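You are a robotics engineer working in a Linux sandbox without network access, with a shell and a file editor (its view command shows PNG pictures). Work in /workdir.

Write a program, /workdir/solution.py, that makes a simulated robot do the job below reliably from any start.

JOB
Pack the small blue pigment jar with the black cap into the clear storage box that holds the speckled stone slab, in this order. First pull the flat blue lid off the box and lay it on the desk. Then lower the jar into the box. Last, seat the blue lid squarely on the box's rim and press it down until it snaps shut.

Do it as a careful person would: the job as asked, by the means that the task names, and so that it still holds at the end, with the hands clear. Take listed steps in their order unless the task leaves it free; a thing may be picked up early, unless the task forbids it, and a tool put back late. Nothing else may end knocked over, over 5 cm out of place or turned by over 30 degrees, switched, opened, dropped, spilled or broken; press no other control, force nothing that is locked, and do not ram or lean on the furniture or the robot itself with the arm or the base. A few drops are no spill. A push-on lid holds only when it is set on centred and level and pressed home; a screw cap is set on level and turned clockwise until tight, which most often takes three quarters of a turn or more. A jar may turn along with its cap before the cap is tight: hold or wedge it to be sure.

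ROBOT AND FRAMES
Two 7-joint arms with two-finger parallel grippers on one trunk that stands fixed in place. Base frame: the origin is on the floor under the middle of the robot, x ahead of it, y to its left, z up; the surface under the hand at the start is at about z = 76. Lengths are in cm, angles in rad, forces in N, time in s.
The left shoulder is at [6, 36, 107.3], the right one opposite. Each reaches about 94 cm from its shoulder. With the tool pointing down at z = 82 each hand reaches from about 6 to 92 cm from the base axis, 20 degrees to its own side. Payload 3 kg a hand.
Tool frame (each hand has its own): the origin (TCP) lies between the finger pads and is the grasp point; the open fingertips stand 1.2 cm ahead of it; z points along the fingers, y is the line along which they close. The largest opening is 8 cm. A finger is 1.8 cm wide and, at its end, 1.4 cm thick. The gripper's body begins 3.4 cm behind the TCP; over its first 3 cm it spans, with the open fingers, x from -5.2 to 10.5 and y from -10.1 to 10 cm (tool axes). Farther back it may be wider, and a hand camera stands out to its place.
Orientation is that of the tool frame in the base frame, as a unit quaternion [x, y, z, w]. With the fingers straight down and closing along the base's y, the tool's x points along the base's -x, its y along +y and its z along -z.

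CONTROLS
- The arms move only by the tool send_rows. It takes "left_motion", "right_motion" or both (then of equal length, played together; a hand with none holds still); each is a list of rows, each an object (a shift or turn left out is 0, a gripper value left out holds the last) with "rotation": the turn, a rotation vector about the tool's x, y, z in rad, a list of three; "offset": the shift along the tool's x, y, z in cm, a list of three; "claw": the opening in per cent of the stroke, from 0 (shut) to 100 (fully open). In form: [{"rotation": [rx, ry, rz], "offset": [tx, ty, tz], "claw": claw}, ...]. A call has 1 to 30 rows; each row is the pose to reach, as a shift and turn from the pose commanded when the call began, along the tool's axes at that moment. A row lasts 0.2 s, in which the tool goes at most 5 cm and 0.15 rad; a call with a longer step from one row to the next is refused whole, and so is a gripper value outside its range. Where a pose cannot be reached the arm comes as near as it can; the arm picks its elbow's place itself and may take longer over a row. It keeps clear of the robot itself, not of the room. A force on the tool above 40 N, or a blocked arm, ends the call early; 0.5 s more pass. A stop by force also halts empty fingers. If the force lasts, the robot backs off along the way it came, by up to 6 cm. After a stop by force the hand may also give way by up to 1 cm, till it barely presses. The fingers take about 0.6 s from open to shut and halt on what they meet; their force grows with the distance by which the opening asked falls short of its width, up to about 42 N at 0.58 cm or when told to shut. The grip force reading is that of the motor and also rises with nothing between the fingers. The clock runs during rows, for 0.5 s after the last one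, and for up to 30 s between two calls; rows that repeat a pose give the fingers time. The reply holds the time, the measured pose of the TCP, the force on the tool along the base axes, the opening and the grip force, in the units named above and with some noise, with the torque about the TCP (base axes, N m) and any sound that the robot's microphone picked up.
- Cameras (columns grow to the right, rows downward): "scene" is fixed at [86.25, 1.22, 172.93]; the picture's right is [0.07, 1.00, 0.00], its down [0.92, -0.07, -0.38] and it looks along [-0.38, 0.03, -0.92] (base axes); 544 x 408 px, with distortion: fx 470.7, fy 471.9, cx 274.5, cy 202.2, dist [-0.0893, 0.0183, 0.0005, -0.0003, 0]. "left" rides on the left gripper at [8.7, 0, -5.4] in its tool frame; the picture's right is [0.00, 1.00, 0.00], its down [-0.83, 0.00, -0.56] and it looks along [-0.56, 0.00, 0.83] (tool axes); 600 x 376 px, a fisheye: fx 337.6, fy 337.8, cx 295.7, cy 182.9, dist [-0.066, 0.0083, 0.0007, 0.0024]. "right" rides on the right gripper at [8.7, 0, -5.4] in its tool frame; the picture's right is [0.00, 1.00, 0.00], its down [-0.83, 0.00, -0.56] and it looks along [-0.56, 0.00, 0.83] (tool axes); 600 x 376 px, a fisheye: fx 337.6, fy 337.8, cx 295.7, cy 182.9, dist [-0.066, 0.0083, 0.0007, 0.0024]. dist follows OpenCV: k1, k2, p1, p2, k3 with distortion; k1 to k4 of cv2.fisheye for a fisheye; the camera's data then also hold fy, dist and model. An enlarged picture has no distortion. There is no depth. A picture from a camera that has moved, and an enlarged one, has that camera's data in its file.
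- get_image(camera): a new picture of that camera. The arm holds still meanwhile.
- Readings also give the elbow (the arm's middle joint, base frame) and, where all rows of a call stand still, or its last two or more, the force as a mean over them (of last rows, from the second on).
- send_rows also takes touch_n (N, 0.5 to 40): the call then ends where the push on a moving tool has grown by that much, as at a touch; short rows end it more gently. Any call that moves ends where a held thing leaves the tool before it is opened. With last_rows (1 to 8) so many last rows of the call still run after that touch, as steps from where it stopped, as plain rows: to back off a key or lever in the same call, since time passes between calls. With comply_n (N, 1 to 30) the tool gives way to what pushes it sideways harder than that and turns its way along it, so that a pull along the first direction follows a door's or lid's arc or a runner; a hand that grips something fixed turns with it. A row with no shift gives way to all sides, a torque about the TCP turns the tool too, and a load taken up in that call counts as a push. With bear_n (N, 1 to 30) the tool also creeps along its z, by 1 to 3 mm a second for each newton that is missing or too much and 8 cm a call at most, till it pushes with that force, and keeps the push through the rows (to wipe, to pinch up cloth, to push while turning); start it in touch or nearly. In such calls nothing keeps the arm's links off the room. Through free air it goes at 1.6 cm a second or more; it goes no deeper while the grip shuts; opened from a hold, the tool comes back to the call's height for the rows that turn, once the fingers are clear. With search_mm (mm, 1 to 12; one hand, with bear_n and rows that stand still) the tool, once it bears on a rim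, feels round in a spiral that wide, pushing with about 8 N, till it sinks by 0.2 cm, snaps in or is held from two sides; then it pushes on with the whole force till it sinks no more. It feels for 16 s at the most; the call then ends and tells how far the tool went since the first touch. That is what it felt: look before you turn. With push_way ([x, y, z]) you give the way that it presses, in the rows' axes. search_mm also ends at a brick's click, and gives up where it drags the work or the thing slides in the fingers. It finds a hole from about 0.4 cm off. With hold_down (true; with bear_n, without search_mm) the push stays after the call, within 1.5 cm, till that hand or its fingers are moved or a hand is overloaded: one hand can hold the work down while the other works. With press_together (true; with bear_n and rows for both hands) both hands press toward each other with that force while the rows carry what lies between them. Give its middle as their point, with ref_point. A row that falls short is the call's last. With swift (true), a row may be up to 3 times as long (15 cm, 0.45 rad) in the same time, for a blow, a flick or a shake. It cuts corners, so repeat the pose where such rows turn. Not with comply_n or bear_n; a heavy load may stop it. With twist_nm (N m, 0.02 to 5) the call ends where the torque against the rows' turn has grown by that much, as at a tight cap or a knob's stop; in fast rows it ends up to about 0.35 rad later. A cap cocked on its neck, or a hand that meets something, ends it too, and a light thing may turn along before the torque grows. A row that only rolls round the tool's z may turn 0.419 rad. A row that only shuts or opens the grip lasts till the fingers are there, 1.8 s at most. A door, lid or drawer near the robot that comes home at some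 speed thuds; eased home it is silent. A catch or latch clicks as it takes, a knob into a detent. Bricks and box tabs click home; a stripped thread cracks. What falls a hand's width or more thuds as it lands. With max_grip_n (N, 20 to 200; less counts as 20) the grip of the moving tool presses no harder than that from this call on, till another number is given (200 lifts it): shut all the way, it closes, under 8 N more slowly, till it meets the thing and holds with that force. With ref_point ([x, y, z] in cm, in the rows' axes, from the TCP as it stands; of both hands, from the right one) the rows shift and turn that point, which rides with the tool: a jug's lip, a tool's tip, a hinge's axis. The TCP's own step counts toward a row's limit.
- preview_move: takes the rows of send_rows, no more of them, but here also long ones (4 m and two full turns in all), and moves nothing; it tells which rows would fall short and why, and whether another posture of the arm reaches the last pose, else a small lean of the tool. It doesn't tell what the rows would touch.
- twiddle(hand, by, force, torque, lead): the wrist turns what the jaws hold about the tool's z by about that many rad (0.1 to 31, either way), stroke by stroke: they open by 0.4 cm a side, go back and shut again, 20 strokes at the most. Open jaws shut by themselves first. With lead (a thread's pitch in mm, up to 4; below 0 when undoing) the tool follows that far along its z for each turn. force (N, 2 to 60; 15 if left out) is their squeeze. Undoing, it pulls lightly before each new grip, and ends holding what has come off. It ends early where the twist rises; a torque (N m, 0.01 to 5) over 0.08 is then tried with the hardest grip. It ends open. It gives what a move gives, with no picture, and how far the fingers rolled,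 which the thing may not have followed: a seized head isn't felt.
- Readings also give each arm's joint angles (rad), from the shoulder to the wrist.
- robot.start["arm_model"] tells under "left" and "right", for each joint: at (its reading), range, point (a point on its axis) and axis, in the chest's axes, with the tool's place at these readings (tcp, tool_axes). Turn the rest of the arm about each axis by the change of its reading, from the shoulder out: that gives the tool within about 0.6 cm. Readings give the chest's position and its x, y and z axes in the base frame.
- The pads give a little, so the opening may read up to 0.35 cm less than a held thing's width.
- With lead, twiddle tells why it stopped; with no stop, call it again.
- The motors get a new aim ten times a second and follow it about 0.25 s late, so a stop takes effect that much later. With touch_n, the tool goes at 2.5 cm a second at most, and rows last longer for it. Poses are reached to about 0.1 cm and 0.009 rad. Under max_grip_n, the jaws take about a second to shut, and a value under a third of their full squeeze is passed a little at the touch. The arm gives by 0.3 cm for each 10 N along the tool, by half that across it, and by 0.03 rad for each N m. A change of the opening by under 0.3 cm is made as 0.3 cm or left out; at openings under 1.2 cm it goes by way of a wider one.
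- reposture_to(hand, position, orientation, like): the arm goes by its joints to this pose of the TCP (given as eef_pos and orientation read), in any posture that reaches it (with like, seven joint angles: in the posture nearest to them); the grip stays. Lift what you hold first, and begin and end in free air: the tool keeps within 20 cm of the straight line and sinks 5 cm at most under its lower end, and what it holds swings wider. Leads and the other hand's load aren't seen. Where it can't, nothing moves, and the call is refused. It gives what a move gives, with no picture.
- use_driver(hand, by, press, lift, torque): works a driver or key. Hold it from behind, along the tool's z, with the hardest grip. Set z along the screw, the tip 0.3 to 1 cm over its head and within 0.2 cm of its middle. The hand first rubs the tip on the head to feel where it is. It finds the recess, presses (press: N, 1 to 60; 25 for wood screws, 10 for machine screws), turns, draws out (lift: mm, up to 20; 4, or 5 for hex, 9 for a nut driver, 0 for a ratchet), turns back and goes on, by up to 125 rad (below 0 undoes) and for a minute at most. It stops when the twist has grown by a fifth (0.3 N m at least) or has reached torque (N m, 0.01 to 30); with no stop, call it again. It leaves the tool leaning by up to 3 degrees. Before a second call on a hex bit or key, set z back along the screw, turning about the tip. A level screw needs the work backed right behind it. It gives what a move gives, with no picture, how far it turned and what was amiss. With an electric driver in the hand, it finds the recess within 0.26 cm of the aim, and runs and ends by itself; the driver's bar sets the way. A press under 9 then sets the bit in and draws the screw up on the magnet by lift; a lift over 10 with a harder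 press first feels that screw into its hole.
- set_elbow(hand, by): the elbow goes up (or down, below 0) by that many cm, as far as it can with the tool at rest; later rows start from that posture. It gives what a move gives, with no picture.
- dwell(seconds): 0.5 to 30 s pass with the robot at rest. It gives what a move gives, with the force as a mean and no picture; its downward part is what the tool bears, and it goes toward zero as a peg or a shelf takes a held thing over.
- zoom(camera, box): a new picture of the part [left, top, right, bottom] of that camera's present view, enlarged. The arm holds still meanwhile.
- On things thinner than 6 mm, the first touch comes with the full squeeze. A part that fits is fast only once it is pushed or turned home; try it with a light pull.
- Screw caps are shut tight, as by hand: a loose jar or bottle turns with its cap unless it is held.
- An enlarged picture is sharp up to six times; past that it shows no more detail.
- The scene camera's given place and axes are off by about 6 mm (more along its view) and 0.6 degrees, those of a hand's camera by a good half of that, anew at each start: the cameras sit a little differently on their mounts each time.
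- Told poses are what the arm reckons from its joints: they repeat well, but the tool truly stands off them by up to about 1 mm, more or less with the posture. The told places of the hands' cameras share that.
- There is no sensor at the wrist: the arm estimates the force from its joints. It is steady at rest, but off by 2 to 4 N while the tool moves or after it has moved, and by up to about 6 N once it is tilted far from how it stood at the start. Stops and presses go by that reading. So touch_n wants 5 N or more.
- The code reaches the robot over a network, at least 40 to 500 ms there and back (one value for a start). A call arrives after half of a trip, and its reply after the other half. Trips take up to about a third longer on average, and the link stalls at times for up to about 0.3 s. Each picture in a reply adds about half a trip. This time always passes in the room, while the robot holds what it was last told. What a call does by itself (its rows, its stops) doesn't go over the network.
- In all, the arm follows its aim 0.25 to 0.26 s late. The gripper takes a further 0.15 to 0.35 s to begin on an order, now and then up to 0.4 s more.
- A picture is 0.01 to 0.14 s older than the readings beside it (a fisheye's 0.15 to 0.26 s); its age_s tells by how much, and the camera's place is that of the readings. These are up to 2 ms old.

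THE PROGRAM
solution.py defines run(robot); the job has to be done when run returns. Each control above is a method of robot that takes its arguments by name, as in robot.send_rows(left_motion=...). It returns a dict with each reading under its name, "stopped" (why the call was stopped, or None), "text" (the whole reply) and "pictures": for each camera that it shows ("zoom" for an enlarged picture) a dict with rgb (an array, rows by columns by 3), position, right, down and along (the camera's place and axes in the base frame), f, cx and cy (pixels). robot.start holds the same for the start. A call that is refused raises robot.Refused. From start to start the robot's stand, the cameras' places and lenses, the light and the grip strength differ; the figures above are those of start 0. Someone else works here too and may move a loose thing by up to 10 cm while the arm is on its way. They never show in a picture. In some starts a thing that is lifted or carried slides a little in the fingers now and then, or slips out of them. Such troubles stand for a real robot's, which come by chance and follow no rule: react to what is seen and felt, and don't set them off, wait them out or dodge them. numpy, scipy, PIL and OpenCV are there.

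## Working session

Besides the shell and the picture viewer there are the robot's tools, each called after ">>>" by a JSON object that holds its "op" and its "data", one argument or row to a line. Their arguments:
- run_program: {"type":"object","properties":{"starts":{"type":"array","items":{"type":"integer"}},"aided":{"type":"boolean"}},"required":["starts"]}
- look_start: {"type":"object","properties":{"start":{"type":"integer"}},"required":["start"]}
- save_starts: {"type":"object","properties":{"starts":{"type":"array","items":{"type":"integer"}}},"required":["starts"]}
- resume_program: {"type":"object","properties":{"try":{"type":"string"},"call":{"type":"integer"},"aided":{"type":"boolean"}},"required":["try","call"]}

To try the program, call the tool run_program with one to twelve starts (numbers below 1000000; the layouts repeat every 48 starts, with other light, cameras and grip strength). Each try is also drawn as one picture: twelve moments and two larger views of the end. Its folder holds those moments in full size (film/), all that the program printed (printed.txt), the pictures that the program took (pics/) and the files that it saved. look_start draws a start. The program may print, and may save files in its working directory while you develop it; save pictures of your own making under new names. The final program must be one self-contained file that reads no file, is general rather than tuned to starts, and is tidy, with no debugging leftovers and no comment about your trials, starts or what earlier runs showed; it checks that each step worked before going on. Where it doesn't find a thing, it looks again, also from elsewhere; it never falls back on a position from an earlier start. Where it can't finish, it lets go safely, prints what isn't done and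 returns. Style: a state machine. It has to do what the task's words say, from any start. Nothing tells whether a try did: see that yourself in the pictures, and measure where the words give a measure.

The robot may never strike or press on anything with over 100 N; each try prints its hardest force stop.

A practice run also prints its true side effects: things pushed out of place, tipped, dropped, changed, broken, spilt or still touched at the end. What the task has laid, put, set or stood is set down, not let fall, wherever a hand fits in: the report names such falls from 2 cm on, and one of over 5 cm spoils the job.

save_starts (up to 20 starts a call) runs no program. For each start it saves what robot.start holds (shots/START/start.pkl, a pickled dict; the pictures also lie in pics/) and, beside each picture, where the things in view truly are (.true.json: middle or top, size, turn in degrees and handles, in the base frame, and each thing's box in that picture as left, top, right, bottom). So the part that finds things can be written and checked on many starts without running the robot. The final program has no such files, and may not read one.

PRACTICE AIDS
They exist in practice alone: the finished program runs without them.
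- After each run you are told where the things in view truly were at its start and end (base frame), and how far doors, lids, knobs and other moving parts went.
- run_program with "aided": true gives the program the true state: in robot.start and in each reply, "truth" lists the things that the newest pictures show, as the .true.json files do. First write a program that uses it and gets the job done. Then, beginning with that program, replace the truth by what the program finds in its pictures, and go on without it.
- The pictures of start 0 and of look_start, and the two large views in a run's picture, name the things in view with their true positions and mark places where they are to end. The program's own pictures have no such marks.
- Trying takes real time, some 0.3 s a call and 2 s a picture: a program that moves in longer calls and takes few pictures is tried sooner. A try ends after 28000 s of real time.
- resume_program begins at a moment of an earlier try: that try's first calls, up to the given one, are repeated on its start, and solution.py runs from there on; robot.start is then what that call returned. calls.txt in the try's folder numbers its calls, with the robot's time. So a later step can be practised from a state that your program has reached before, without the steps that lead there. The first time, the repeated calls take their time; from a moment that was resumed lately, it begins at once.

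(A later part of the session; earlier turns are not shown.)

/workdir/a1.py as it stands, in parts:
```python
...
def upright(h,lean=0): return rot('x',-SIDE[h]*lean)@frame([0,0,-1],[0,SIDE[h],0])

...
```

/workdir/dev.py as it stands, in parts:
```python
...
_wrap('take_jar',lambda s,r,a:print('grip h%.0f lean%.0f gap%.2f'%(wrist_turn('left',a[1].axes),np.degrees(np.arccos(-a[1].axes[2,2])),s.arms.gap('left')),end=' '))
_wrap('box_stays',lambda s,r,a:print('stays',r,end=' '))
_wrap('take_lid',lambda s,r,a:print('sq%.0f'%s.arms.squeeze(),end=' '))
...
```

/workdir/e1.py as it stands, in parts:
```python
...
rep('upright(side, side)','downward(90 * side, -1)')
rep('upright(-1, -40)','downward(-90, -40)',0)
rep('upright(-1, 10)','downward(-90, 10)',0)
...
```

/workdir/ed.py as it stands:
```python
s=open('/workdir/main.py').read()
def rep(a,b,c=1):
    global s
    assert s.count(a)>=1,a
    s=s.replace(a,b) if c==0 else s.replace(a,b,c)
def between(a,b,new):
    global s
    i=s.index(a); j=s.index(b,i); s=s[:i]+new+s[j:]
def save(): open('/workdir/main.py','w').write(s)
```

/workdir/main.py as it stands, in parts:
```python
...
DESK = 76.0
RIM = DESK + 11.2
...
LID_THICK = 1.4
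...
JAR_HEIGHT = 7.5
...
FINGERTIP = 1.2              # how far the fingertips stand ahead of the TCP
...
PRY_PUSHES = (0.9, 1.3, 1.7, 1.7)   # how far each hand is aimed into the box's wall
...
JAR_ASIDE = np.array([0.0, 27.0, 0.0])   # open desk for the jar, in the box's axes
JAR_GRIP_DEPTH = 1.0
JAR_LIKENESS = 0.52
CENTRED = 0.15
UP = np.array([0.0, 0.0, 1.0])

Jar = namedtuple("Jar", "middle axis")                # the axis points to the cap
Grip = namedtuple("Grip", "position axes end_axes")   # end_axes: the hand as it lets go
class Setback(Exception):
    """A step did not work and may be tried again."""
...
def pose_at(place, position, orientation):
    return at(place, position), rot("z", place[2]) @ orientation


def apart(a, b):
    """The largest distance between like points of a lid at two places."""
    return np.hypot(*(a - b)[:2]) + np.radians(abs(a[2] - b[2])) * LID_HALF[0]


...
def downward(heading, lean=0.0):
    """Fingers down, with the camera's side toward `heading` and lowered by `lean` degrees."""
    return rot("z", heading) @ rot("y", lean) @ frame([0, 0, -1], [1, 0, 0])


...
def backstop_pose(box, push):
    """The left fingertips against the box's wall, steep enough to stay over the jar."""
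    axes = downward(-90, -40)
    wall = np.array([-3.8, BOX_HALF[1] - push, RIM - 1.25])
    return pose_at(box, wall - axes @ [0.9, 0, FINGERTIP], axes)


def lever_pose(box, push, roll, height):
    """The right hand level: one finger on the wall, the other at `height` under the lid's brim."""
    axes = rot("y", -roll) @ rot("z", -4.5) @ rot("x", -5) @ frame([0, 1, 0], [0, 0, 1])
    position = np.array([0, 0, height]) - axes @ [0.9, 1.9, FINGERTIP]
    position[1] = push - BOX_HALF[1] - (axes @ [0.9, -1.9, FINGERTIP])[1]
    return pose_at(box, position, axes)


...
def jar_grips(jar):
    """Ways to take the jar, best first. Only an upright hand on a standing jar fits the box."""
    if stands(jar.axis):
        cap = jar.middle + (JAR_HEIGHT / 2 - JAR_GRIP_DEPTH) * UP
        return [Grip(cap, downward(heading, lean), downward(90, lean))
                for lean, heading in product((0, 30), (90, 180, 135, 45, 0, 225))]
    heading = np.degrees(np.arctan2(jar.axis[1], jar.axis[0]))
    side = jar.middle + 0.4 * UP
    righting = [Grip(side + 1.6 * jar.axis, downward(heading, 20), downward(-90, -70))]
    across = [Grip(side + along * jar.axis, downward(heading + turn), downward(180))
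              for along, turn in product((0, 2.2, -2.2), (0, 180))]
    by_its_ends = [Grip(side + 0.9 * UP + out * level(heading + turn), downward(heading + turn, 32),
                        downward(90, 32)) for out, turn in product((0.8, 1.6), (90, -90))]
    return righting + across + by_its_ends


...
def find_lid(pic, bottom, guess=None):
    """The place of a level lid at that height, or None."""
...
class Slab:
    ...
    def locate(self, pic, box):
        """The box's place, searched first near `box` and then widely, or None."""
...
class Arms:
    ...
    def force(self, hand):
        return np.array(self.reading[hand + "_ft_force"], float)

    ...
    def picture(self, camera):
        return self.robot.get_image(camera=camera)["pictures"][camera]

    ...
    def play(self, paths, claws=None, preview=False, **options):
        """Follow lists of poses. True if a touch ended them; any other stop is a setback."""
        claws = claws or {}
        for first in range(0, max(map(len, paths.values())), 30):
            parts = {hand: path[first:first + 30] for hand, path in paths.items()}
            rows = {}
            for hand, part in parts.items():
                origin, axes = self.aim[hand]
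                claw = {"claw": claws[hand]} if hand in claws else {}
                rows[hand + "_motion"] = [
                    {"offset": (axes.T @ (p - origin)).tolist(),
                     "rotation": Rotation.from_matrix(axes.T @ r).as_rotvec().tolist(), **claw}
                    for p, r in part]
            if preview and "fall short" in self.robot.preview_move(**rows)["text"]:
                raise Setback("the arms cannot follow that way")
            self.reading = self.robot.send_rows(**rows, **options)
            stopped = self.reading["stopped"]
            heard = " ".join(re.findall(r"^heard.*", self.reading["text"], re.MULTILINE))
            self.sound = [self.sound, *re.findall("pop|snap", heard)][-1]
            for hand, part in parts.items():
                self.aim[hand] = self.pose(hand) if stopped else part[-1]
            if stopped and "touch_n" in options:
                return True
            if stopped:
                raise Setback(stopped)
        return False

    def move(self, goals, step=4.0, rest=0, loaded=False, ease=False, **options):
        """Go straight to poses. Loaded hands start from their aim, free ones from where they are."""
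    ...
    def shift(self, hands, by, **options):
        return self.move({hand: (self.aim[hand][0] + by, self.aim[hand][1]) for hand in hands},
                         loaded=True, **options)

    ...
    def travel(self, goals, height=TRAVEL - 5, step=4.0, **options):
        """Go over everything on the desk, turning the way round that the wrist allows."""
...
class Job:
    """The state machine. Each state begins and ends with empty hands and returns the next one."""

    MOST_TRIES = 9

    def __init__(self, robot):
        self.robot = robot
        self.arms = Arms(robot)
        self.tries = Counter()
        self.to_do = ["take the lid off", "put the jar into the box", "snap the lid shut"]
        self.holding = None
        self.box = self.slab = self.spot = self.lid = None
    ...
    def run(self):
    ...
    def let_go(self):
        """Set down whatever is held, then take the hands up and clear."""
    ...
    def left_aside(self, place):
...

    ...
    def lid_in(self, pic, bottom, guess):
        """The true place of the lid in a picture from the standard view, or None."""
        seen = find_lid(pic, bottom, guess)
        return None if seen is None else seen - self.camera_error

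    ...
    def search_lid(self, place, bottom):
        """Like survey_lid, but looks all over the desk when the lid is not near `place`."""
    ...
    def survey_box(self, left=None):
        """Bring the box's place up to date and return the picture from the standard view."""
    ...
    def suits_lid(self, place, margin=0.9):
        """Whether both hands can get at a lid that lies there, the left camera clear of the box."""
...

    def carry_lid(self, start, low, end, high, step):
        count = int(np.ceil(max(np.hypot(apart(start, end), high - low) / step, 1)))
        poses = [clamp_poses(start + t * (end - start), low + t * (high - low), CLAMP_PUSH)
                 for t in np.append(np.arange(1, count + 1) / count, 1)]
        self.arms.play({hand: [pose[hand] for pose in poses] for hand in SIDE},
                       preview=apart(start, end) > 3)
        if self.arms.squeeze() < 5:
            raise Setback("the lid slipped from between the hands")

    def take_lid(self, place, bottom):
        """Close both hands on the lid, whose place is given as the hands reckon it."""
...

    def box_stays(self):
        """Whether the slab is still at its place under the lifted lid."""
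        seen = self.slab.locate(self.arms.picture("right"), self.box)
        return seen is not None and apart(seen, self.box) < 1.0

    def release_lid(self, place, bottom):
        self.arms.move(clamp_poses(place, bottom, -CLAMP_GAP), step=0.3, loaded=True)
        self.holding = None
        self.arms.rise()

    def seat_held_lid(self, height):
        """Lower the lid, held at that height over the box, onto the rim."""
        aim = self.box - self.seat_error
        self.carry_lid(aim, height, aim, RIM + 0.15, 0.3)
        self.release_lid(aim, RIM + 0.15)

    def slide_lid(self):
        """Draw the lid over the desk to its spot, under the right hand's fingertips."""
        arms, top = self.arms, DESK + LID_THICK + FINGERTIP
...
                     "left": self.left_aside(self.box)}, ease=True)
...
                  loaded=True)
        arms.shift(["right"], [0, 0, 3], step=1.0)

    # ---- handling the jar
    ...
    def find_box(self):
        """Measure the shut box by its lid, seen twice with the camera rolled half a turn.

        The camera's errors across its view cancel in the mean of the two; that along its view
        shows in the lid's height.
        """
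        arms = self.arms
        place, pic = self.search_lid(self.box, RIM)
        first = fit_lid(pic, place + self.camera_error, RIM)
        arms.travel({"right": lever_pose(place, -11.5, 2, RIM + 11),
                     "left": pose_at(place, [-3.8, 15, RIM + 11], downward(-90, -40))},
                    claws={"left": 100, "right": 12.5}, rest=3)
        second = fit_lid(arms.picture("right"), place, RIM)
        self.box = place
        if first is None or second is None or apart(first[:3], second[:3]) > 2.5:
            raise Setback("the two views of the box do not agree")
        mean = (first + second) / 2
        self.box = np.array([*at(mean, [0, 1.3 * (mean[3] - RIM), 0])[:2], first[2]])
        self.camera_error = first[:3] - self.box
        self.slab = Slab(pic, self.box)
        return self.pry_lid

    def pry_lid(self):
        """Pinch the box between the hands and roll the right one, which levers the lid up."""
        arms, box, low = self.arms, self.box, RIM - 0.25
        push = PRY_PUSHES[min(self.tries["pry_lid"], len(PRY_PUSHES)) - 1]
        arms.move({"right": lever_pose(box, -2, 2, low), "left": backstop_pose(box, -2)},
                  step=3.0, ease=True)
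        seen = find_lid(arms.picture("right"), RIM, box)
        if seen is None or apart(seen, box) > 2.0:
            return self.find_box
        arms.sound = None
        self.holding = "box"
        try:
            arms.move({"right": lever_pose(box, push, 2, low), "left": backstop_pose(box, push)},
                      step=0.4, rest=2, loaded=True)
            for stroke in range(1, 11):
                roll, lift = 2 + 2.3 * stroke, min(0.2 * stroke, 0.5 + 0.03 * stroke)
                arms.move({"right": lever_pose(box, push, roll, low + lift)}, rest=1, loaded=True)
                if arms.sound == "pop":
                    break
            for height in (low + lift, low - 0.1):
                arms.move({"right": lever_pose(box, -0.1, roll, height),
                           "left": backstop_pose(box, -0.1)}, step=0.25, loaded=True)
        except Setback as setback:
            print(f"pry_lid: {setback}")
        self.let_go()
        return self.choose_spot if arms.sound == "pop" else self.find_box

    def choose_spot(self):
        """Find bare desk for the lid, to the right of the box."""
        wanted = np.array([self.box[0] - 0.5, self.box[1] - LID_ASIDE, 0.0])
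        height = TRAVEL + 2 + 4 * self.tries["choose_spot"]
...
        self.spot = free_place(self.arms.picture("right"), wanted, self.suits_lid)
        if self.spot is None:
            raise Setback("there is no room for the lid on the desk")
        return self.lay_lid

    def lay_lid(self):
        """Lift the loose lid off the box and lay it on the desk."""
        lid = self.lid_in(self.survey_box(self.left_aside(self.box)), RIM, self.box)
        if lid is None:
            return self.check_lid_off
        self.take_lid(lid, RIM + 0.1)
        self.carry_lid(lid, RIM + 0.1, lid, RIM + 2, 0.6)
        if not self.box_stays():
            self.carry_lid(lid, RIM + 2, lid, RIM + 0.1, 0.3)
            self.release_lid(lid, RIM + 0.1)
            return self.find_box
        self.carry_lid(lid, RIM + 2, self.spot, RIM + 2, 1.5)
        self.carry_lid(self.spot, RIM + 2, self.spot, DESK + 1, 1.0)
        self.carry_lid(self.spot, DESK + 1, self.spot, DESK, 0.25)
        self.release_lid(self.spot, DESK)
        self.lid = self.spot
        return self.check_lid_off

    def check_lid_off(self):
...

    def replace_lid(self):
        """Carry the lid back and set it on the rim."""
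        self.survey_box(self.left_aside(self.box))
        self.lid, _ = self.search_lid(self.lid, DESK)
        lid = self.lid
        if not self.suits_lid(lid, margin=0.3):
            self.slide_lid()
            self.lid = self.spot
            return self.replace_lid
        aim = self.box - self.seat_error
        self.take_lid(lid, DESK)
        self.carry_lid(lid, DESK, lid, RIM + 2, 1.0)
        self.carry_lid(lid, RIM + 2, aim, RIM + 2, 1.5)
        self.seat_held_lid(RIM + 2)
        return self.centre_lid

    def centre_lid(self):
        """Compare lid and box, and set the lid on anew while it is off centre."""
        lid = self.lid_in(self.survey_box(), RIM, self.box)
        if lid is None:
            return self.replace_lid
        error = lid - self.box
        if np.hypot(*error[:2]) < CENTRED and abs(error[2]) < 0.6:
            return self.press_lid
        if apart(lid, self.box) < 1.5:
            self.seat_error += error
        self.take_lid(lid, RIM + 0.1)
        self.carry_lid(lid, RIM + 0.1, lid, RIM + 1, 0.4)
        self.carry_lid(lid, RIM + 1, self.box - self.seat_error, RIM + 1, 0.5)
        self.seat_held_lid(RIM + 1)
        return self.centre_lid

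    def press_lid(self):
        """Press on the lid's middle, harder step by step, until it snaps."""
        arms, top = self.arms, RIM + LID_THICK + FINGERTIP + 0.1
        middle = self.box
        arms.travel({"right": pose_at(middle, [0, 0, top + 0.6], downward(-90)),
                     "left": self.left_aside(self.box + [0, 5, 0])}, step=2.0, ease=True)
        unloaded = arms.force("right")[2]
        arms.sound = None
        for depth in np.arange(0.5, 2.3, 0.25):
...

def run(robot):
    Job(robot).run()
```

```bash
cd /workdir && cat > e6.py <<'EOF'
from ed import *
rep('JAR_GRIP_DEPTH = 1.0\n','JAR_GRIP_DEPTHS = (1.7, 1.0)\n')
rep('''        cap = jar.middle + (JAR_HEIGHT / 2 - JAR_GRIP_DEPTH) * UP
        return [Grip(cap, downward(heading, lean), downward(90, lean))
                for lean, heading in product((0, 30), (90, 180, 135, 45, 0, 225))]
''','''        top = jar.middle + JAR_HEIGHT / 2 * UP
        return [Grip(top - depth * UP, downward(heading, lean), downward(90, lean))
                for lean, depth, heading in product((0, 30), JAR_GRIP_DEPTHS, (90, 180, 135, 45, 0))]
''')
rep('CENTRED = 0.15\n','''CENTRED = 0.15
SLAB_PLAY = np.array([[0, 0, 0], [0.35, 0, 0], [-0.35, 0, 0], [0, 0.3, 0], [0, -0.3, 0]])
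''')
rep('''            if stopped and "touch_n" in options:''','''            if stopped and "touch_n" in options and "left the tool" not in stopped:''')
rep('MOST_TRIES = 9','MOST_TRIES = 12')
between('    def box_stays(self):','    def release_lid','''    def lift_lid(self, lid):
        """Lift the lid off the rim. If the box comes along, set both down and return False."""
        self.take_lid(lid, RIM + 0.1)
        self.carry_lid(lid, RIM + 0.1, lid, RIM + 2, 0.6)
        seen = self.slab.locate(self.arms.picture("right"), self.box)
        if seen is not None and apart(seen, self.box) < 1.0:
            return True
        self.carry_lid(lid, RIM + 2, lid, RIM + 0.1, 0.3)
        self.release_lid(lid, RIM + 0.1)
        return False

''')
between('    def seat_held_lid(self','    def slide_lid','''    def rim(self):
        """Where the lid belongs. The slab has play in the box, so each vain press shifts this."""
        return self.box + SLAB_PLAY[self.tries["press_lid"] % len(SLAB_PLAY)]

    def seat_held_lid(self, lid):
        """Bring the lid, held above the rim's height at a place, onto the rim."""
        aim = self.rim() - self.seat_error
        self.carry_lid(lid, RIM + 2, aim, RIM + 2, 1.5)
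        self.carry_lid(aim, RIM + 2, aim, RIM + 0.15, 0.3)
        self.release_lid(aim, RIM + 0.15)

''')
rep('''        arms.travel({"right": lever_pose(place, -11.5, 2, RIM + 11),
                     "left": pose_at(place, [-3.8, 15, RIM + 11], upright(-1, -40))},
                    claws={"left": 100, "right": 12.5}, rest=3)
'''.replace('upright(-1, -40)','downward(-90, -40)'),'''        self.poise_to_pry(place)
''')
rep('''    def carry_lid(self, start''','''    def poise_to_pry(self, box):
        self.arms.travel({"right": lever_pose(box, -11.5, 2, RIM + 11),
                          "left": pose_at(box, [-3.8, 15, RIM + 11], downward(-90, -40))},
                         claws={"left": 100, "right": 12.5}, rest=3)

    def carry_lid(self, start''')
between('    def pry_lid(self):','    def choose_spot','''    def pry_lid(self):
        """Pinch the box between the hands and roll the right one, which levers the lid up."""
        attempt = self.tries["pry_lid"]
        if attempt > 1:
            if self.lid_in(self.survey_box(), RIM, self.box) is None:
                return self.choose_spot
            self.poise_to_pry(self.box)
        arms, box, low = self.arms, self.box, RIM - 0.25
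        push = PRY_PUSHES[min(attempt, len(PRY_PUSHES)) - 1]
        arms.move({"right": lever_pose(box, -2, 2, low), "left": backstop_pose(box, -2)},
                  step=3.0, ease=True)
        seen = find_lid(arms.picture("right"), RIM, box)
        if seen is None or apart(seen, box) > 2.0:
            raise Setback("the box has been moved")
        self.holding = "box"
        arms.move({"right": lever_pose(box, push, 2, low), "left": backstop_pose(box, push)},
                  step=0.4, rest=2, loaded=True)
        for stroke in range(1, 11):
            roll, lift = 2 + 2.3 * stroke, min(0.2 * stroke, 0.5 + 0.03 * stroke)
            arms.move({"right": lever_pose(box, push, roll, low + lift)}, rest=1, loaded=True)
            if arms.sound == "pop":
                break
        for height in (low + lift, low - 0.1):
            arms.move({"right": lever_pose(box, -0.1, roll, height),
                       "left": backstop_pose(box, -0.1)}, step=0.25, loaded=True)
        self.let_go()
        return self.choose_spot if arms.sound == "pop" or attempt >= 3 else self.pry_lid

''')
rep('''        self.take_lid(lid, RIM + 0.1)
        self.carry_lid(lid, RIM + 0.1, lid, RIM + 2, 0.6)
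        if not self.box_stays():
            self.carry_lid(lid, RIM + 2, lid, RIM + 0.1, 0.3)
            self.release_lid(lid, RIM + 0.1)
            return self.find_box
''','''        if not self.lift_lid(lid):
            self.arms.sound = None
            return self.pry_lid
''')
rep('''        self.lid = self.spot
        return self.check_lid_off
''','''        return self.check_lid_off
''')
between('    def replace_lid(self):','def run(robot)','''    def replace_lid(self):
        """Carry the lid back and set it on the rim."""
        if self.lid_in(self.survey_box(self.left_aside(self.box)), RIM, self.box) is not None:
            return self.centre_lid
        self.lid, _ = self.search_lid(self.lid, DESK)
        if not self.suits_lid(self.lid, margin=0.3):
            self.slide_lid()
            return self.replace_lid
        self.take_lid(self.lid, DESK)
        self.carry_lid(self.lid, DESK, self.lid, RIM + 2, 1.0)
        self.seat_held_lid(self.lid)
        return self.centre_lid

    def centre_lid(self):
        """Compare lid and box, and set the lid on anew while it is off centre."""
        lid = self.lid_in(self.survey_box(), RIM, self.box)
        if lid is None:
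            return self.replace_lid
        error = lid - self.rim()
        if self.arms.sound == "snap" or (np.hypot(*error[:2]) < CENTRED and abs(error[2]) < 0.6):
            return self.press_lid
        if apart(lid, self.rim()) < 1.5 and not self.tries["press_lid"]:
            self.seat_error += error
        if not self.lift_lid(lid):
            return self.finish
        self.seat_held_lid(lid)
        return self.centre_lid

    def press_lid(self):
        """Press on the lid's middle, harder step by step, until it snaps."""
        arms, top = self.arms, RIM + LID_THICK + FINGERTIP + 0.1
        arms.travel({"right": pose_at(self.box, [0, 0, top + 0.6], downward(-90)),
                     "left": self.left_aside(self.box + [0, 5, 0])}, step=2.0, ease=True)
        unloaded = arms.force("right")[2]
        for depth in np.arange(0.5, 2.3, 0.25):
            arms.move({"right": pose_at(self.box, [0, 0, top - depth], downward(-90))}, step=0.2,
                      rest=1, loaded=True)
            if arms.sound == "snap" or arms.force("right")[2] - unloaded > 31:
                break
        arms.shift(["right"], 4 * UP, step=0.8)
        return self.finish if arms.sound == "snap" else self.centre_lid

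    def finish(self):
        print("Done: the jar is in the box and the lid has snapped shut.")


''')
rep('''        arms.shift(["right"], [0, 0, 3], step=1.0)
''','''        arms.shift(["right"], 3 * UP, step=1.0)
        self.lid = self.spot
''')
save()
EOF
python3 e6.py && sed -i "s/_wrap('box_stays',lambda s,r,a:print('stays',r,end=' '))/_wrap('lift_lid',lambda s,r,a:print('stays',r,end=' '))/" dev.py && sed -n '/^class Job/,$p' main.py; awk 'length>100{print FILENAME": "FNR}' main.py
```

```text
class Job:
    """The state machine. Each state begins and ends with empty hands and returns the next one."""

    MOST_TRIES = 12

    def __init__(self, robot):
        self.robot = robot
        self.arms = Arms(robot)
        self.tries = Counter()
        self.to_do = ["take the lid off", "put the jar into the box", "snap the lid shut"]
        self.holding = None
        self.box = self.slab = self.spot = self.lid = None
        self.camera_error = np.zeros(3)    # a lid's place in the standard view, less its true one
        self.seat_error = np.zeros(3)      # where the lid came to lie, less where it was aimed

    def run(self):
        state, trouble = self.find_box, "no step failed outright"
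        while state is not None:
            self.tries[state.__name__] += 1
            if self.tries[state.__name__] > self.MOST_TRIES:
                print(f"Not done: {', '.join(self.to_do)}. Stuck at {state.__name__}: {trouble}.")
                break
            try:
                state = state()
            except (Setback, self.robot.Refused) as setback:
                trouble = str(setback)
                print(f"{state.__name__}: {trouble}")
                self.let_go()
        self.let_go()

    def done(self, step):
        if step in self.to_do:
            self.to_do.remove(step)

    def let_go(self):
        """Set down whatever is held, then take the hands up and clear."""
        arms = self.arms
        for _ in range(3):
            try:
                holding, self.holding = self.holding, None
                if holding == "jar":
                    if arms.gap("left") > JAR_RADIUS and arms.reading["left_gripper_force"] > 8:
                        depth = arms.aim["left"][0][2] - DESK - JAR_RADIUS
                        arms.shift(["left"], [0, 0, -depth], step=0.5, touch_n=6)
                    arms.set_claws({"left": 100})
                if holding == "lid" and arms.squeeze() > 5:
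                    depth = arms.aim["left"][0][2] - DESK - FINGERTIP - 0.2
                    arms.shift(SIDE, [0, 0, -depth], step=0.5, touch_n=6)
                if holding in ("lid", "box"):
                    way = arms.aim["left"][0] - arms.aim["right"][0]
                    way *= (1.5 if holding == "lid" else 3.5) / np.linalg.norm(way)
                    arms.move({hand: (arms.aim[hand][0] + side * way, arms.aim[hand][1])
                               for hand, side in SIDE.items()}, step=0.5, loaded=True)
                arms.rise(TRAVEL)
                return
            except (Setback, self.robot.Refused) as setback:
                print(f"letting go: {setback}")

    # ---- looking

    def left_aside(self, place):
        return pose_at(place, [-2.5, 20, TRAVEL], downward(90))

    def survey(self, place, bottom, left=None):
        """An enlarged picture of a place from the right hand's standard view."""
        goals = {"right": survey_pose(place, bottom + LID_THICK)}
        if left is not None:
            goals["left"] = left
        self.arms.travel(goals, rest=3, claws={"right": 100})
        return self.arms.enlarged("right", [150, 40, 450, 340])

    def lookouts(self):
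        """Fresh pictures from one vantage point after another."""
        yield from (self.arms.picture(camera) for camera in ("right", "scene", "left"))
        for x, y in ((48, 32), (60, 20), (40, 20)):
            self.arms.travel({hand: (np.array([x, side * y, TRAVEL + 14]), downward(180))
                              for hand, side in SIDE.items()}, rest=1)
            yield from (self.arms.picture(camera) for camera in ("right", "left", "scene"))

    def lid_in(self, pic, bottom, guess):
        """The true place of the lid in a picture from the standard view, or None."""
        seen = find_lid(pic, bottom, guess)
        return None if seen is None else seen - self.camera_error

    def survey_lid(self, place, bottom):
        """The lid's place and a picture of it from the standard view, or None."""
        for _ in range(4):
            pic = self.survey(place, bottom)
            seen = self.lid_in(pic, bottom, place)
            if seen is None:
                seen, cover = spot_lid(self.arms.picture("right"), bottom)
                if cover < 0.3 or apart(seen, place) < 1:
                    return None
            elif apart(seen, place) < 1.5:
                return seen, pic
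            place = seen
        return None

    def search_lid(self, place, bottom):
        """Like survey_lid, but looks all over the desk when the lid is not near `place`."""
        found = None if place is None else self.survey_lid(place, bottom)
        for pic in () if found else self.lookouts():
            place = find_lid(pic, bottom)
            found = None if place is None else self.survey_lid(place, bottom)
            if found:
                break
        if not found:
            raise Setback("the lid is not to be seen lying level")
        return found

    def survey_box(self, left=None):
        """Bring the box's place up to date and return the picture from the standard view."""
        for _ in range(4):
            pic = self.survey(self.box, RIM, left)
            seen = self.slab.locate(pic, self.box)
            if seen is not None and apart(seen, self.box) < 1.0:
                self.box = seen
                return pic
            for other in self.lookouts() if seen is None else ():
                seen = self.slab.locate(other, self.box)
                if seen is not None:
                    break
            if seen is None:
                break
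            self.box, left = seen, None
        raise Setback("the box is not to be seen")

    def suits_lid(self, place, margin=0.9):
        """Whether both hands can get at a lid that lies there, the left camera clear of the box."""
        poses = clamp_poses(place, DESK, -CLAMP_GAP)
        if any(np.linalg.norm(poses[hand][0][:2] - SHOULDER[hand]) > REACH - margin for hand in SIDE):
            return False
        position, axes = poses["left"]
        corners = [within(self.box, position + axes @ [x, y, 0])
                   for x, y in ((10.6, -3), (10.6, 3), (5.2, -10.1), (5.2, 10.1))]
        return abs(place[2]) < 20 and all(y < -BOX_HALF[1] - margin for _, y in corners)

    # ---- handling the lid

    def poise_to_pry(self, box):
        self.arms.travel({"right": lever_pose(box, -11.5, 2, RIM + 11),
                          "left": pose_at(box, [-3.8, 15, RIM + 11], downward(-90, -40))},
                         claws={"left": 100, "right": 12.5}, rest=3)

    def carry_lid(self, start, low, end, high, step):
        count = int(np.ceil(max(np.hypot(apart(start, end), high - low) / step, 1)))
        poses = [clamp_poses(start + t * (end - start), low + t * (high - low), CLAMP_PUSH)
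                 for t in np.append(np.arange(1, count + 1) / count, 1)]
        self.arms.play({hand: [pose[hand] for pose in poses] for hand in SIDE},
                       preview=apart(start, end) > 3)
        if self.arms.squeeze() < 5:
            raise Setback("the lid slipped from between the hands")

    def take_lid(self, place, bottom):
        """Close both hands on the lid, whose place is given as the hands reckon it."""
        arms = self.arms
        arms.travel(clamp_poses(place, bottom + 3, -CLAMP_GAP), step=2.5, ease=True,
                    claws={"left": 100, "right": 100})
        if not self.lid_between_hands(place, bottom):
            raise Setback("the lid has been moved")
        arms.move(clamp_poses(place, bottom, -CLAMP_GAP), step=0.8, ease=True)
        self.holding = "lid"
        arms.move(clamp_poses(place, bottom, CLAMP_PUSH), step=0.4, rest=2, loaded=True)
        if arms.squeeze() < 5:
            raise Setback("the lid is not between the hands")

    def lid_between_hands(self, place, bottom):
        """Whether the right camera shows the lid's near edge where it is expected."""
        pic = self.arms.picture("right")
        blue = blueness(colours(pic))

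        def share(y, z):
            points = at(place, [[(CLAMP_X + x, y, z) for x in np.linspace(-3.5, 3.5, 15)]])
            return np.mean(sample(blue, project(pic, points)) > 0.2)

        inside = share(0.5 - LID_HALF[1], bottom + LID_THICK)
        return inside > 0.6 and share(-LID_HALF[1] - 1.2, bottom) < 0.3

    def lift_lid(self, lid):
        """Lift the lid off the rim. If the box comes along, set both down and return False."""
        self.take_lid(lid, RIM + 0.1)
        self.carry_lid(lid, RIM + 0.1, lid, RIM + 2, 0.6)
        seen = self.slab.locate(self.arms.picture("right"), self.box)
        if seen is not None and apart(seen, self.box) < 1.0:
            return True
        self.carry_lid(lid, RIM + 2, lid, RIM + 0.1, 0.3)
        self.release_lid(lid, RIM + 0.1)
        return False

    def release_lid(self, place, bottom):
        self.arms.move(clamp_poses(place, bottom, -CLAMP_GAP), step=0.3, loaded=True)
        self.holding = None
        self.arms.rise()

    def rim(self):
        """Where the lid belongs. The slab has play in the box, so each vain press shifts this."""
        return self.box + SLAB_PLAY[self.tries["press_lid"] % len(SLAB_PLAY)]

    def seat_held_lid(self, lid):
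        """Bring the lid, held above the rim's height at a place, onto the rim."""
        aim = self.rim() - self.seat_error
        self.carry_lid(lid, RIM + 2, aim, RIM + 2, 1.5)
        self.carry_lid(aim, RIM + 2, aim, RIM + 0.15, 0.3)
        self.release_lid(aim, RIM + 0.15)

    def slide_lid(self):
        """Draw the lid over the desk to its spot, under the right hand's fingertips."""
        arms, top = self.arms, DESK + LID_THICK + FINGERTIP
        arms.travel({"right": pose_at(self.lid, [0, 0, top + 2], downward(-90)),
                     "left": self.left_aside(self.box)}, ease=True)
        arms.move({"right": pose_at(self.lid, [0, 0, top - 0.5], downward(-90))}, step=0.4, rest=1)
        arms.move({"right": pose_at(self.spot, [0, 0, top - 0.5], downward(-90))}, step=1.0,
                  loaded=True)
        arms.shift(["right"], 3 * UP, step=1.0)
        self.lid = self.spot

    # ---- handling the jar

    def search_jar(self):
        """The jar, roughly: from over the desk left of the box, and then from elsewhere."""
        self.arms.travel({"left": pose_at(self.box, [-7, 22, TRAVEL + 3], downward(180, -10)),
                          "right": pose_at(self.box, [0, -28, TRAVEL], downward(-90))},
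                         rest=1, claws={"left": 100})
        for pic in chain([self.arms.picture("left")], self.lookouts()):
            jar = find_jar(pic, at(self.box, [0, 20, 0]), (25, 35), self.box)
            if jar is not None:
                return jar
        raise Setback("the jar is not to be seen")

    def look_at_jar(self, jar, heading):
        """The jar as seen from just over where it is thought to be, or None."""
        self.arms.travel({"left": (np.array([*jar.middle[:2], RIM + 2]), downward(heading))},
                         height=RIM + 2, rest=2)
        return find_jar(self.arms.picture("left"), jar.middle, (14, 14), self.box)

    def locate_jar(self):
        """Hover until the jar stays put; the mean of two opposite views is where it is."""
        seen = None
        for _ in range(8):
            jar = seen or self.search_jar()
            seen = self.look_at_jar(jar, 180)
            if seen is None or np.linalg.norm(seen.middle - jar.middle) > 0.4:
                continue
            opposite = self.look_at_jar(seen, 0)
            if opposite and np.linalg.norm(opposite.middle - seen.middle) < 2.5 and \
                    opposite.axis @ seen.axis > 0.95:
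                axis = seen.axis + opposite.axis
                return Jar((seen.middle + opposite.middle) / 2, axis / np.linalg.norm(axis))
            seen = opposite
        raise Setback("the jar is not to be seen at rest")

    def rake_jar(self, jar):
        """Draw a jar that lies along the box's left wall away from it with the shut fingertips."""
        ends = within(self.box, [jar.middle + along * jar.axis for along in (-2.0, 2.0)])
        x, y = max(ends, key=lambda end: end[1])
        if y < BOX_HALF[1]:
            raise Setback("the hand cannot get at the jar")
        arms, start = self.arms, BOX_HALF[1] + 3.4
        arms.travel({"left": pose_at(self.box, [x, start, RIM + 4], downward(90, 30))},
                    height=RIM + 4, rest=2, claws={"left": 0})
        arms.move({"left": pose_at(self.box, [x, start, DESK + 4], downward(90, 30))}, step=0.5,
                  touch_n=5)
        arms.shift(["left"], 9 * level(self.box[2] + 90), step=0.5, ease=True)
        arms.shift(["left"], 4 * UP - 3 * level(self.box[2] + 90), step=1.0)

    def take_jar(self, jar, grip):
        arms = self.arms
        arms.travel({"left": (np.array([*grip.position[:2], RIM + 4]), grip.axes)}, height=RIM + 4)
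        if arms.move({"left": (grip.position, grip.axes)}, step=0.5, touch_n=7):
            raise Setback("the hand met something on its way down to the jar")
        self.holding = "jar"
        arms.set_claws({"left": 0})
        self.check_jar_held(jar, grip)

    def check_jar_held(self, jar, grip):
        width = JAR_HEIGHT if abs(jar.axis @ grip.axes[:, 1]) > 0.5 else 2 * JAR_RADIUS
        if abs(self.arms.gap("left") + 0.1 - width) > 0.6:
            raise Setback("the jar is not between the fingers")

    def jar_down_pose(self, jar, grip, spot, lift):
        """The hand's pose that holds the jar `lift` above a spot given in the box's axes."""
        turn = grip.end_axes @ grip.axes.T
        middle = resting(at(self.box, spot), turn @ jar.axis, self.box).middle
        return middle + turn @ (grip.position - jar.middle) + lift * UP, grip.end_axes

    def carry_jar(self, jar, grip, spot):
        """Lift the jar clear of the rim and bring it over a spot."""
        position, axes = self.jar_down_pose(jar, grip, spot, 0.0)
        position[2] = grip.position[2] + RIM - DESK + 2.5
        self.arms.travel({"left": (position, axes)}, height=position[2], step=2.5)
        self.check_jar_held(jar, grip)

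    def set_jar_down(self, jar, grip, spot):
        self.arms.move({"left": self.jar_down_pose(jar, grip, spot, 2.5)}, step=2.0)
        self.check_jar_held(jar, grip)
        self.arms.move({"left": self.jar_down_pose(jar, grip, spot, -0.8)}, step=0.25, touch_n=5)
        self.arms.set_claws({"left": 100})
        self.holding = None

    # ---- states

    def find_box(self):
        """Measure the shut box by its lid, seen twice with the camera rolled half a turn.

        The camera's errors across its view cancel in the mean of the two; that along its view
        shows in the lid's height.
        """
        arms = self.arms
        place, pic = self.search_lid(self.box, RIM)
        first = fit_lid(pic, place + self.camera_error, RIM)
        self.poise_to_pry(place)
        second = fit_lid(arms.picture("right"), place, RIM)
        self.box = place
        if first is None or second is None or apart(first[:3], second[:3]) > 2.5:
            raise Setback("the two views of the box do not agree")
        mean = (first + second) / 2
        self.box = np.array([*at(mean, [0, 1.3 * (mean[3] - RIM), 0])[:2], first[2]])
        self.camera_error = first[:3] - self.box
        self.slab = Slab(pic, self.box)
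        return self.pry_lid

    def pry_lid(self):
        """Pinch the box between the hands and roll the right one, which levers the lid up."""
        attempt = self.tries["pry_lid"]
        if attempt > 1:
            if self.lid_in(self.survey_box(), RIM, self.box) is None:
                return self.choose_spot
            self.poise_to_pry(self.box)
        arms, box, low = self.arms, self.box, RIM - 0.25
        push = PRY_PUSHES[min(attempt, len(PRY_PUSHES)) - 1]
        arms.move({"right": lever_pose(box, -2, 2, low), "left": backstop_pose(box, -2)},
                  step=3.0, ease=True)
        seen = find_lid(arms.picture("right"), RIM, box)
        if seen is None or apart(seen, box) > 2.0:
            raise Setback("the box has been moved")
        self.holding = "box"
        arms.move({"right": lever_pose(box, push, 2, low), "left": backstop_pose(box, push)},
                  step=0.4, rest=2, loaded=True)
        for stroke in range(1, 11):
            roll, lift = 2 + 2.3 * stroke, min(0.2 * stroke, 0.5 + 0.03 * stroke)
            arms.move({"right": lever_pose(box, push, roll, low + lift)}, rest=1, loaded=True)
            if arms.sound == "pop":
                break
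        for height in (low + lift, low - 0.1):
            arms.move({"right": lever_pose(box, -0.1, roll, height),
                       "left": backstop_pose(box, -0.1)}, step=0.25, loaded=True)
        self.let_go()
        return self.choose_spot if arms.sound == "pop" or attempt >= 3 else self.pry_lid

    def choose_spot(self):
        """Find bare desk for the lid, to the right of the box."""
        wanted = np.array([self.box[0] - 0.5, self.box[1] - LID_ASIDE, 0.0])
        height = TRAVEL + 2 + 4 * self.tries["choose_spot"]
        self.arms.travel({"right": pose_at(wanted, [0, -9, height], downward(-90))}, rest=1)
        self.spot = free_place(self.arms.picture("right"), wanted, self.suits_lid)
        if self.spot is None:
            raise Setback("there is no room for the lid on the desk")
        return self.lay_lid

    def lay_lid(self):
        """Lift the loose lid off the box and lay it on the desk."""
        lid = self.lid_in(self.survey_box(self.left_aside(self.box)), RIM, self.box)
        if lid is None:
            return self.check_lid_off
        if not self.lift_lid(lid):
            self.arms.sound = None
            return self.pry_lid
        self.carry_lid(lid, RIM + 2, self.spot, RIM + 2, 1.5)
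        self.carry_lid(self.spot, RIM + 2, self.spot, DESK + 1, 1.0)
        self.carry_lid(self.spot, DESK + 1, self.spot, DESK, 0.25)
        self.release_lid(self.spot, DESK)
        return self.check_lid_off

    def check_lid_off(self):
        """See that the lid lies on the desk."""
        self.lid, _ = self.search_lid(self.spot, DESK)
        self.done("take the lid off")
        return self.stow_jar

    def stow_jar(self):
        """Set the jar on the slab. One that lies, or stands too near the box, is put right first."""
        self.survey_box(self.left_aside(self.box))
        jar = self.locate_jar()
        grip = next((grip for grip in jar_grips(jar) if hand_fits(grip, self.box)), None)
        if grip is None and beyond_wall(self.box, jar.middle) < 0:
            print("The jar has fallen into the box, where the hand cannot get at it.")
            return self.check_jar
        if grip is None:
            self.rake_jar(jar)
            return self.stow_jar
        self.take_jar(jar, grip)
        if not (stands(jar.axis) and np.allclose(grip.axes[:, 2], -UP)):
            self.carry_jar(jar, grip, JAR_ASIDE)
            self.set_jar_down(jar, grip, JAR_ASIDE)
            return self.stow_jar
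        self.carry_jar(jar, grip, np.zeros(3))
        self.survey_box()
        self.carry_jar(jar, grip, np.zeros(3))
        self.set_jar_down(jar, grip, np.zeros(3))
        return self.check_jar

    def check_jar(self):
        """See that the jar is in the box."""
        self.arms.travel({"left": pose_at(self.box, [0, 3, TRAVEL], downward(90))}, rest=1)
        jar = find_jar(self.arms.picture("left"), self.box, BOX_HALF, self.box)
        if jar is None or beyond_wall(self.box, jar.middle) > 0:
            return self.stow_jar
        self.done("put the jar into the box")
        return self.replace_lid

    def replace_lid(self):
        """Carry the lid back and set it on the rim."""
        if self.lid_in(self.survey_box(self.left_aside(self.box)), RIM, self.box) is not None:
            return self.centre_lid
        self.lid, _ = self.search_lid(self.lid, DESK)
        if not self.suits_lid(self.lid, margin=0.3):
            self.slide_lid()
            return self.replace_lid
        self.take_lid(self.lid, DESK)
        self.carry_lid(self.lid, DESK, self.lid, RIM + 2, 1.0)
        self.seat_held_lid(self.lid)
        return self.centre_lid

    def centre_lid(self):
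        """Compare lid and box, and set the lid on anew while it is off centre."""
        lid = self.lid_in(self.survey_box(), RIM, self.box)
        if lid is None:
            return self.replace_lid
        error = lid - self.rim()
        if self.arms.sound == "snap" or (np.hypot(*error[:2]) < CENTRED and abs(error[2]) < 0.6):
            return self.press_lid
        if apart(lid, self.rim()) < 1.5 and not self.tries["press_lid"]:
            self.seat_error += error
        if not self.lift_lid(lid):
            return self.finish
        self.seat_held_lid(lid)
        return self.centre_lid

    def press_lid(self):
        """Press on the lid's middle, harder step by step, until it snaps."""
        arms, top = self.arms, RIM + LID_THICK + FINGERTIP + 0.1
        arms.travel({"right": pose_at(self.box, [0, 0, top + 0.6], downward(-90)),
                     "left": self.left_aside(self.box + [0, 5, 0])}, step=2.0, ease=True)
        unloaded = arms.force("right")[2]
        for depth in np.arange(0.5, 2.3, 0.25):
            arms.move({"right": pose_at(self.box, [0, 0, top - depth], downward(-90))}, step=0.2,
                      rest=1, loaded=True)
            if arms.sound == "snap" or arms.force("right")[2] - unloaded > 31:
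                break
        arms.shift(["right"], 4 * UP, step=0.8)
        return self.finish if arms.sound == "snap" else self.centre_lid

    def finish(self):
        print("Done: the jar is in the box and the lid has snapped shut.")


def run(robot):
    Job(robot).run()
main.py: 160
main.py: 496
main.py: 679
main.py: 929
```

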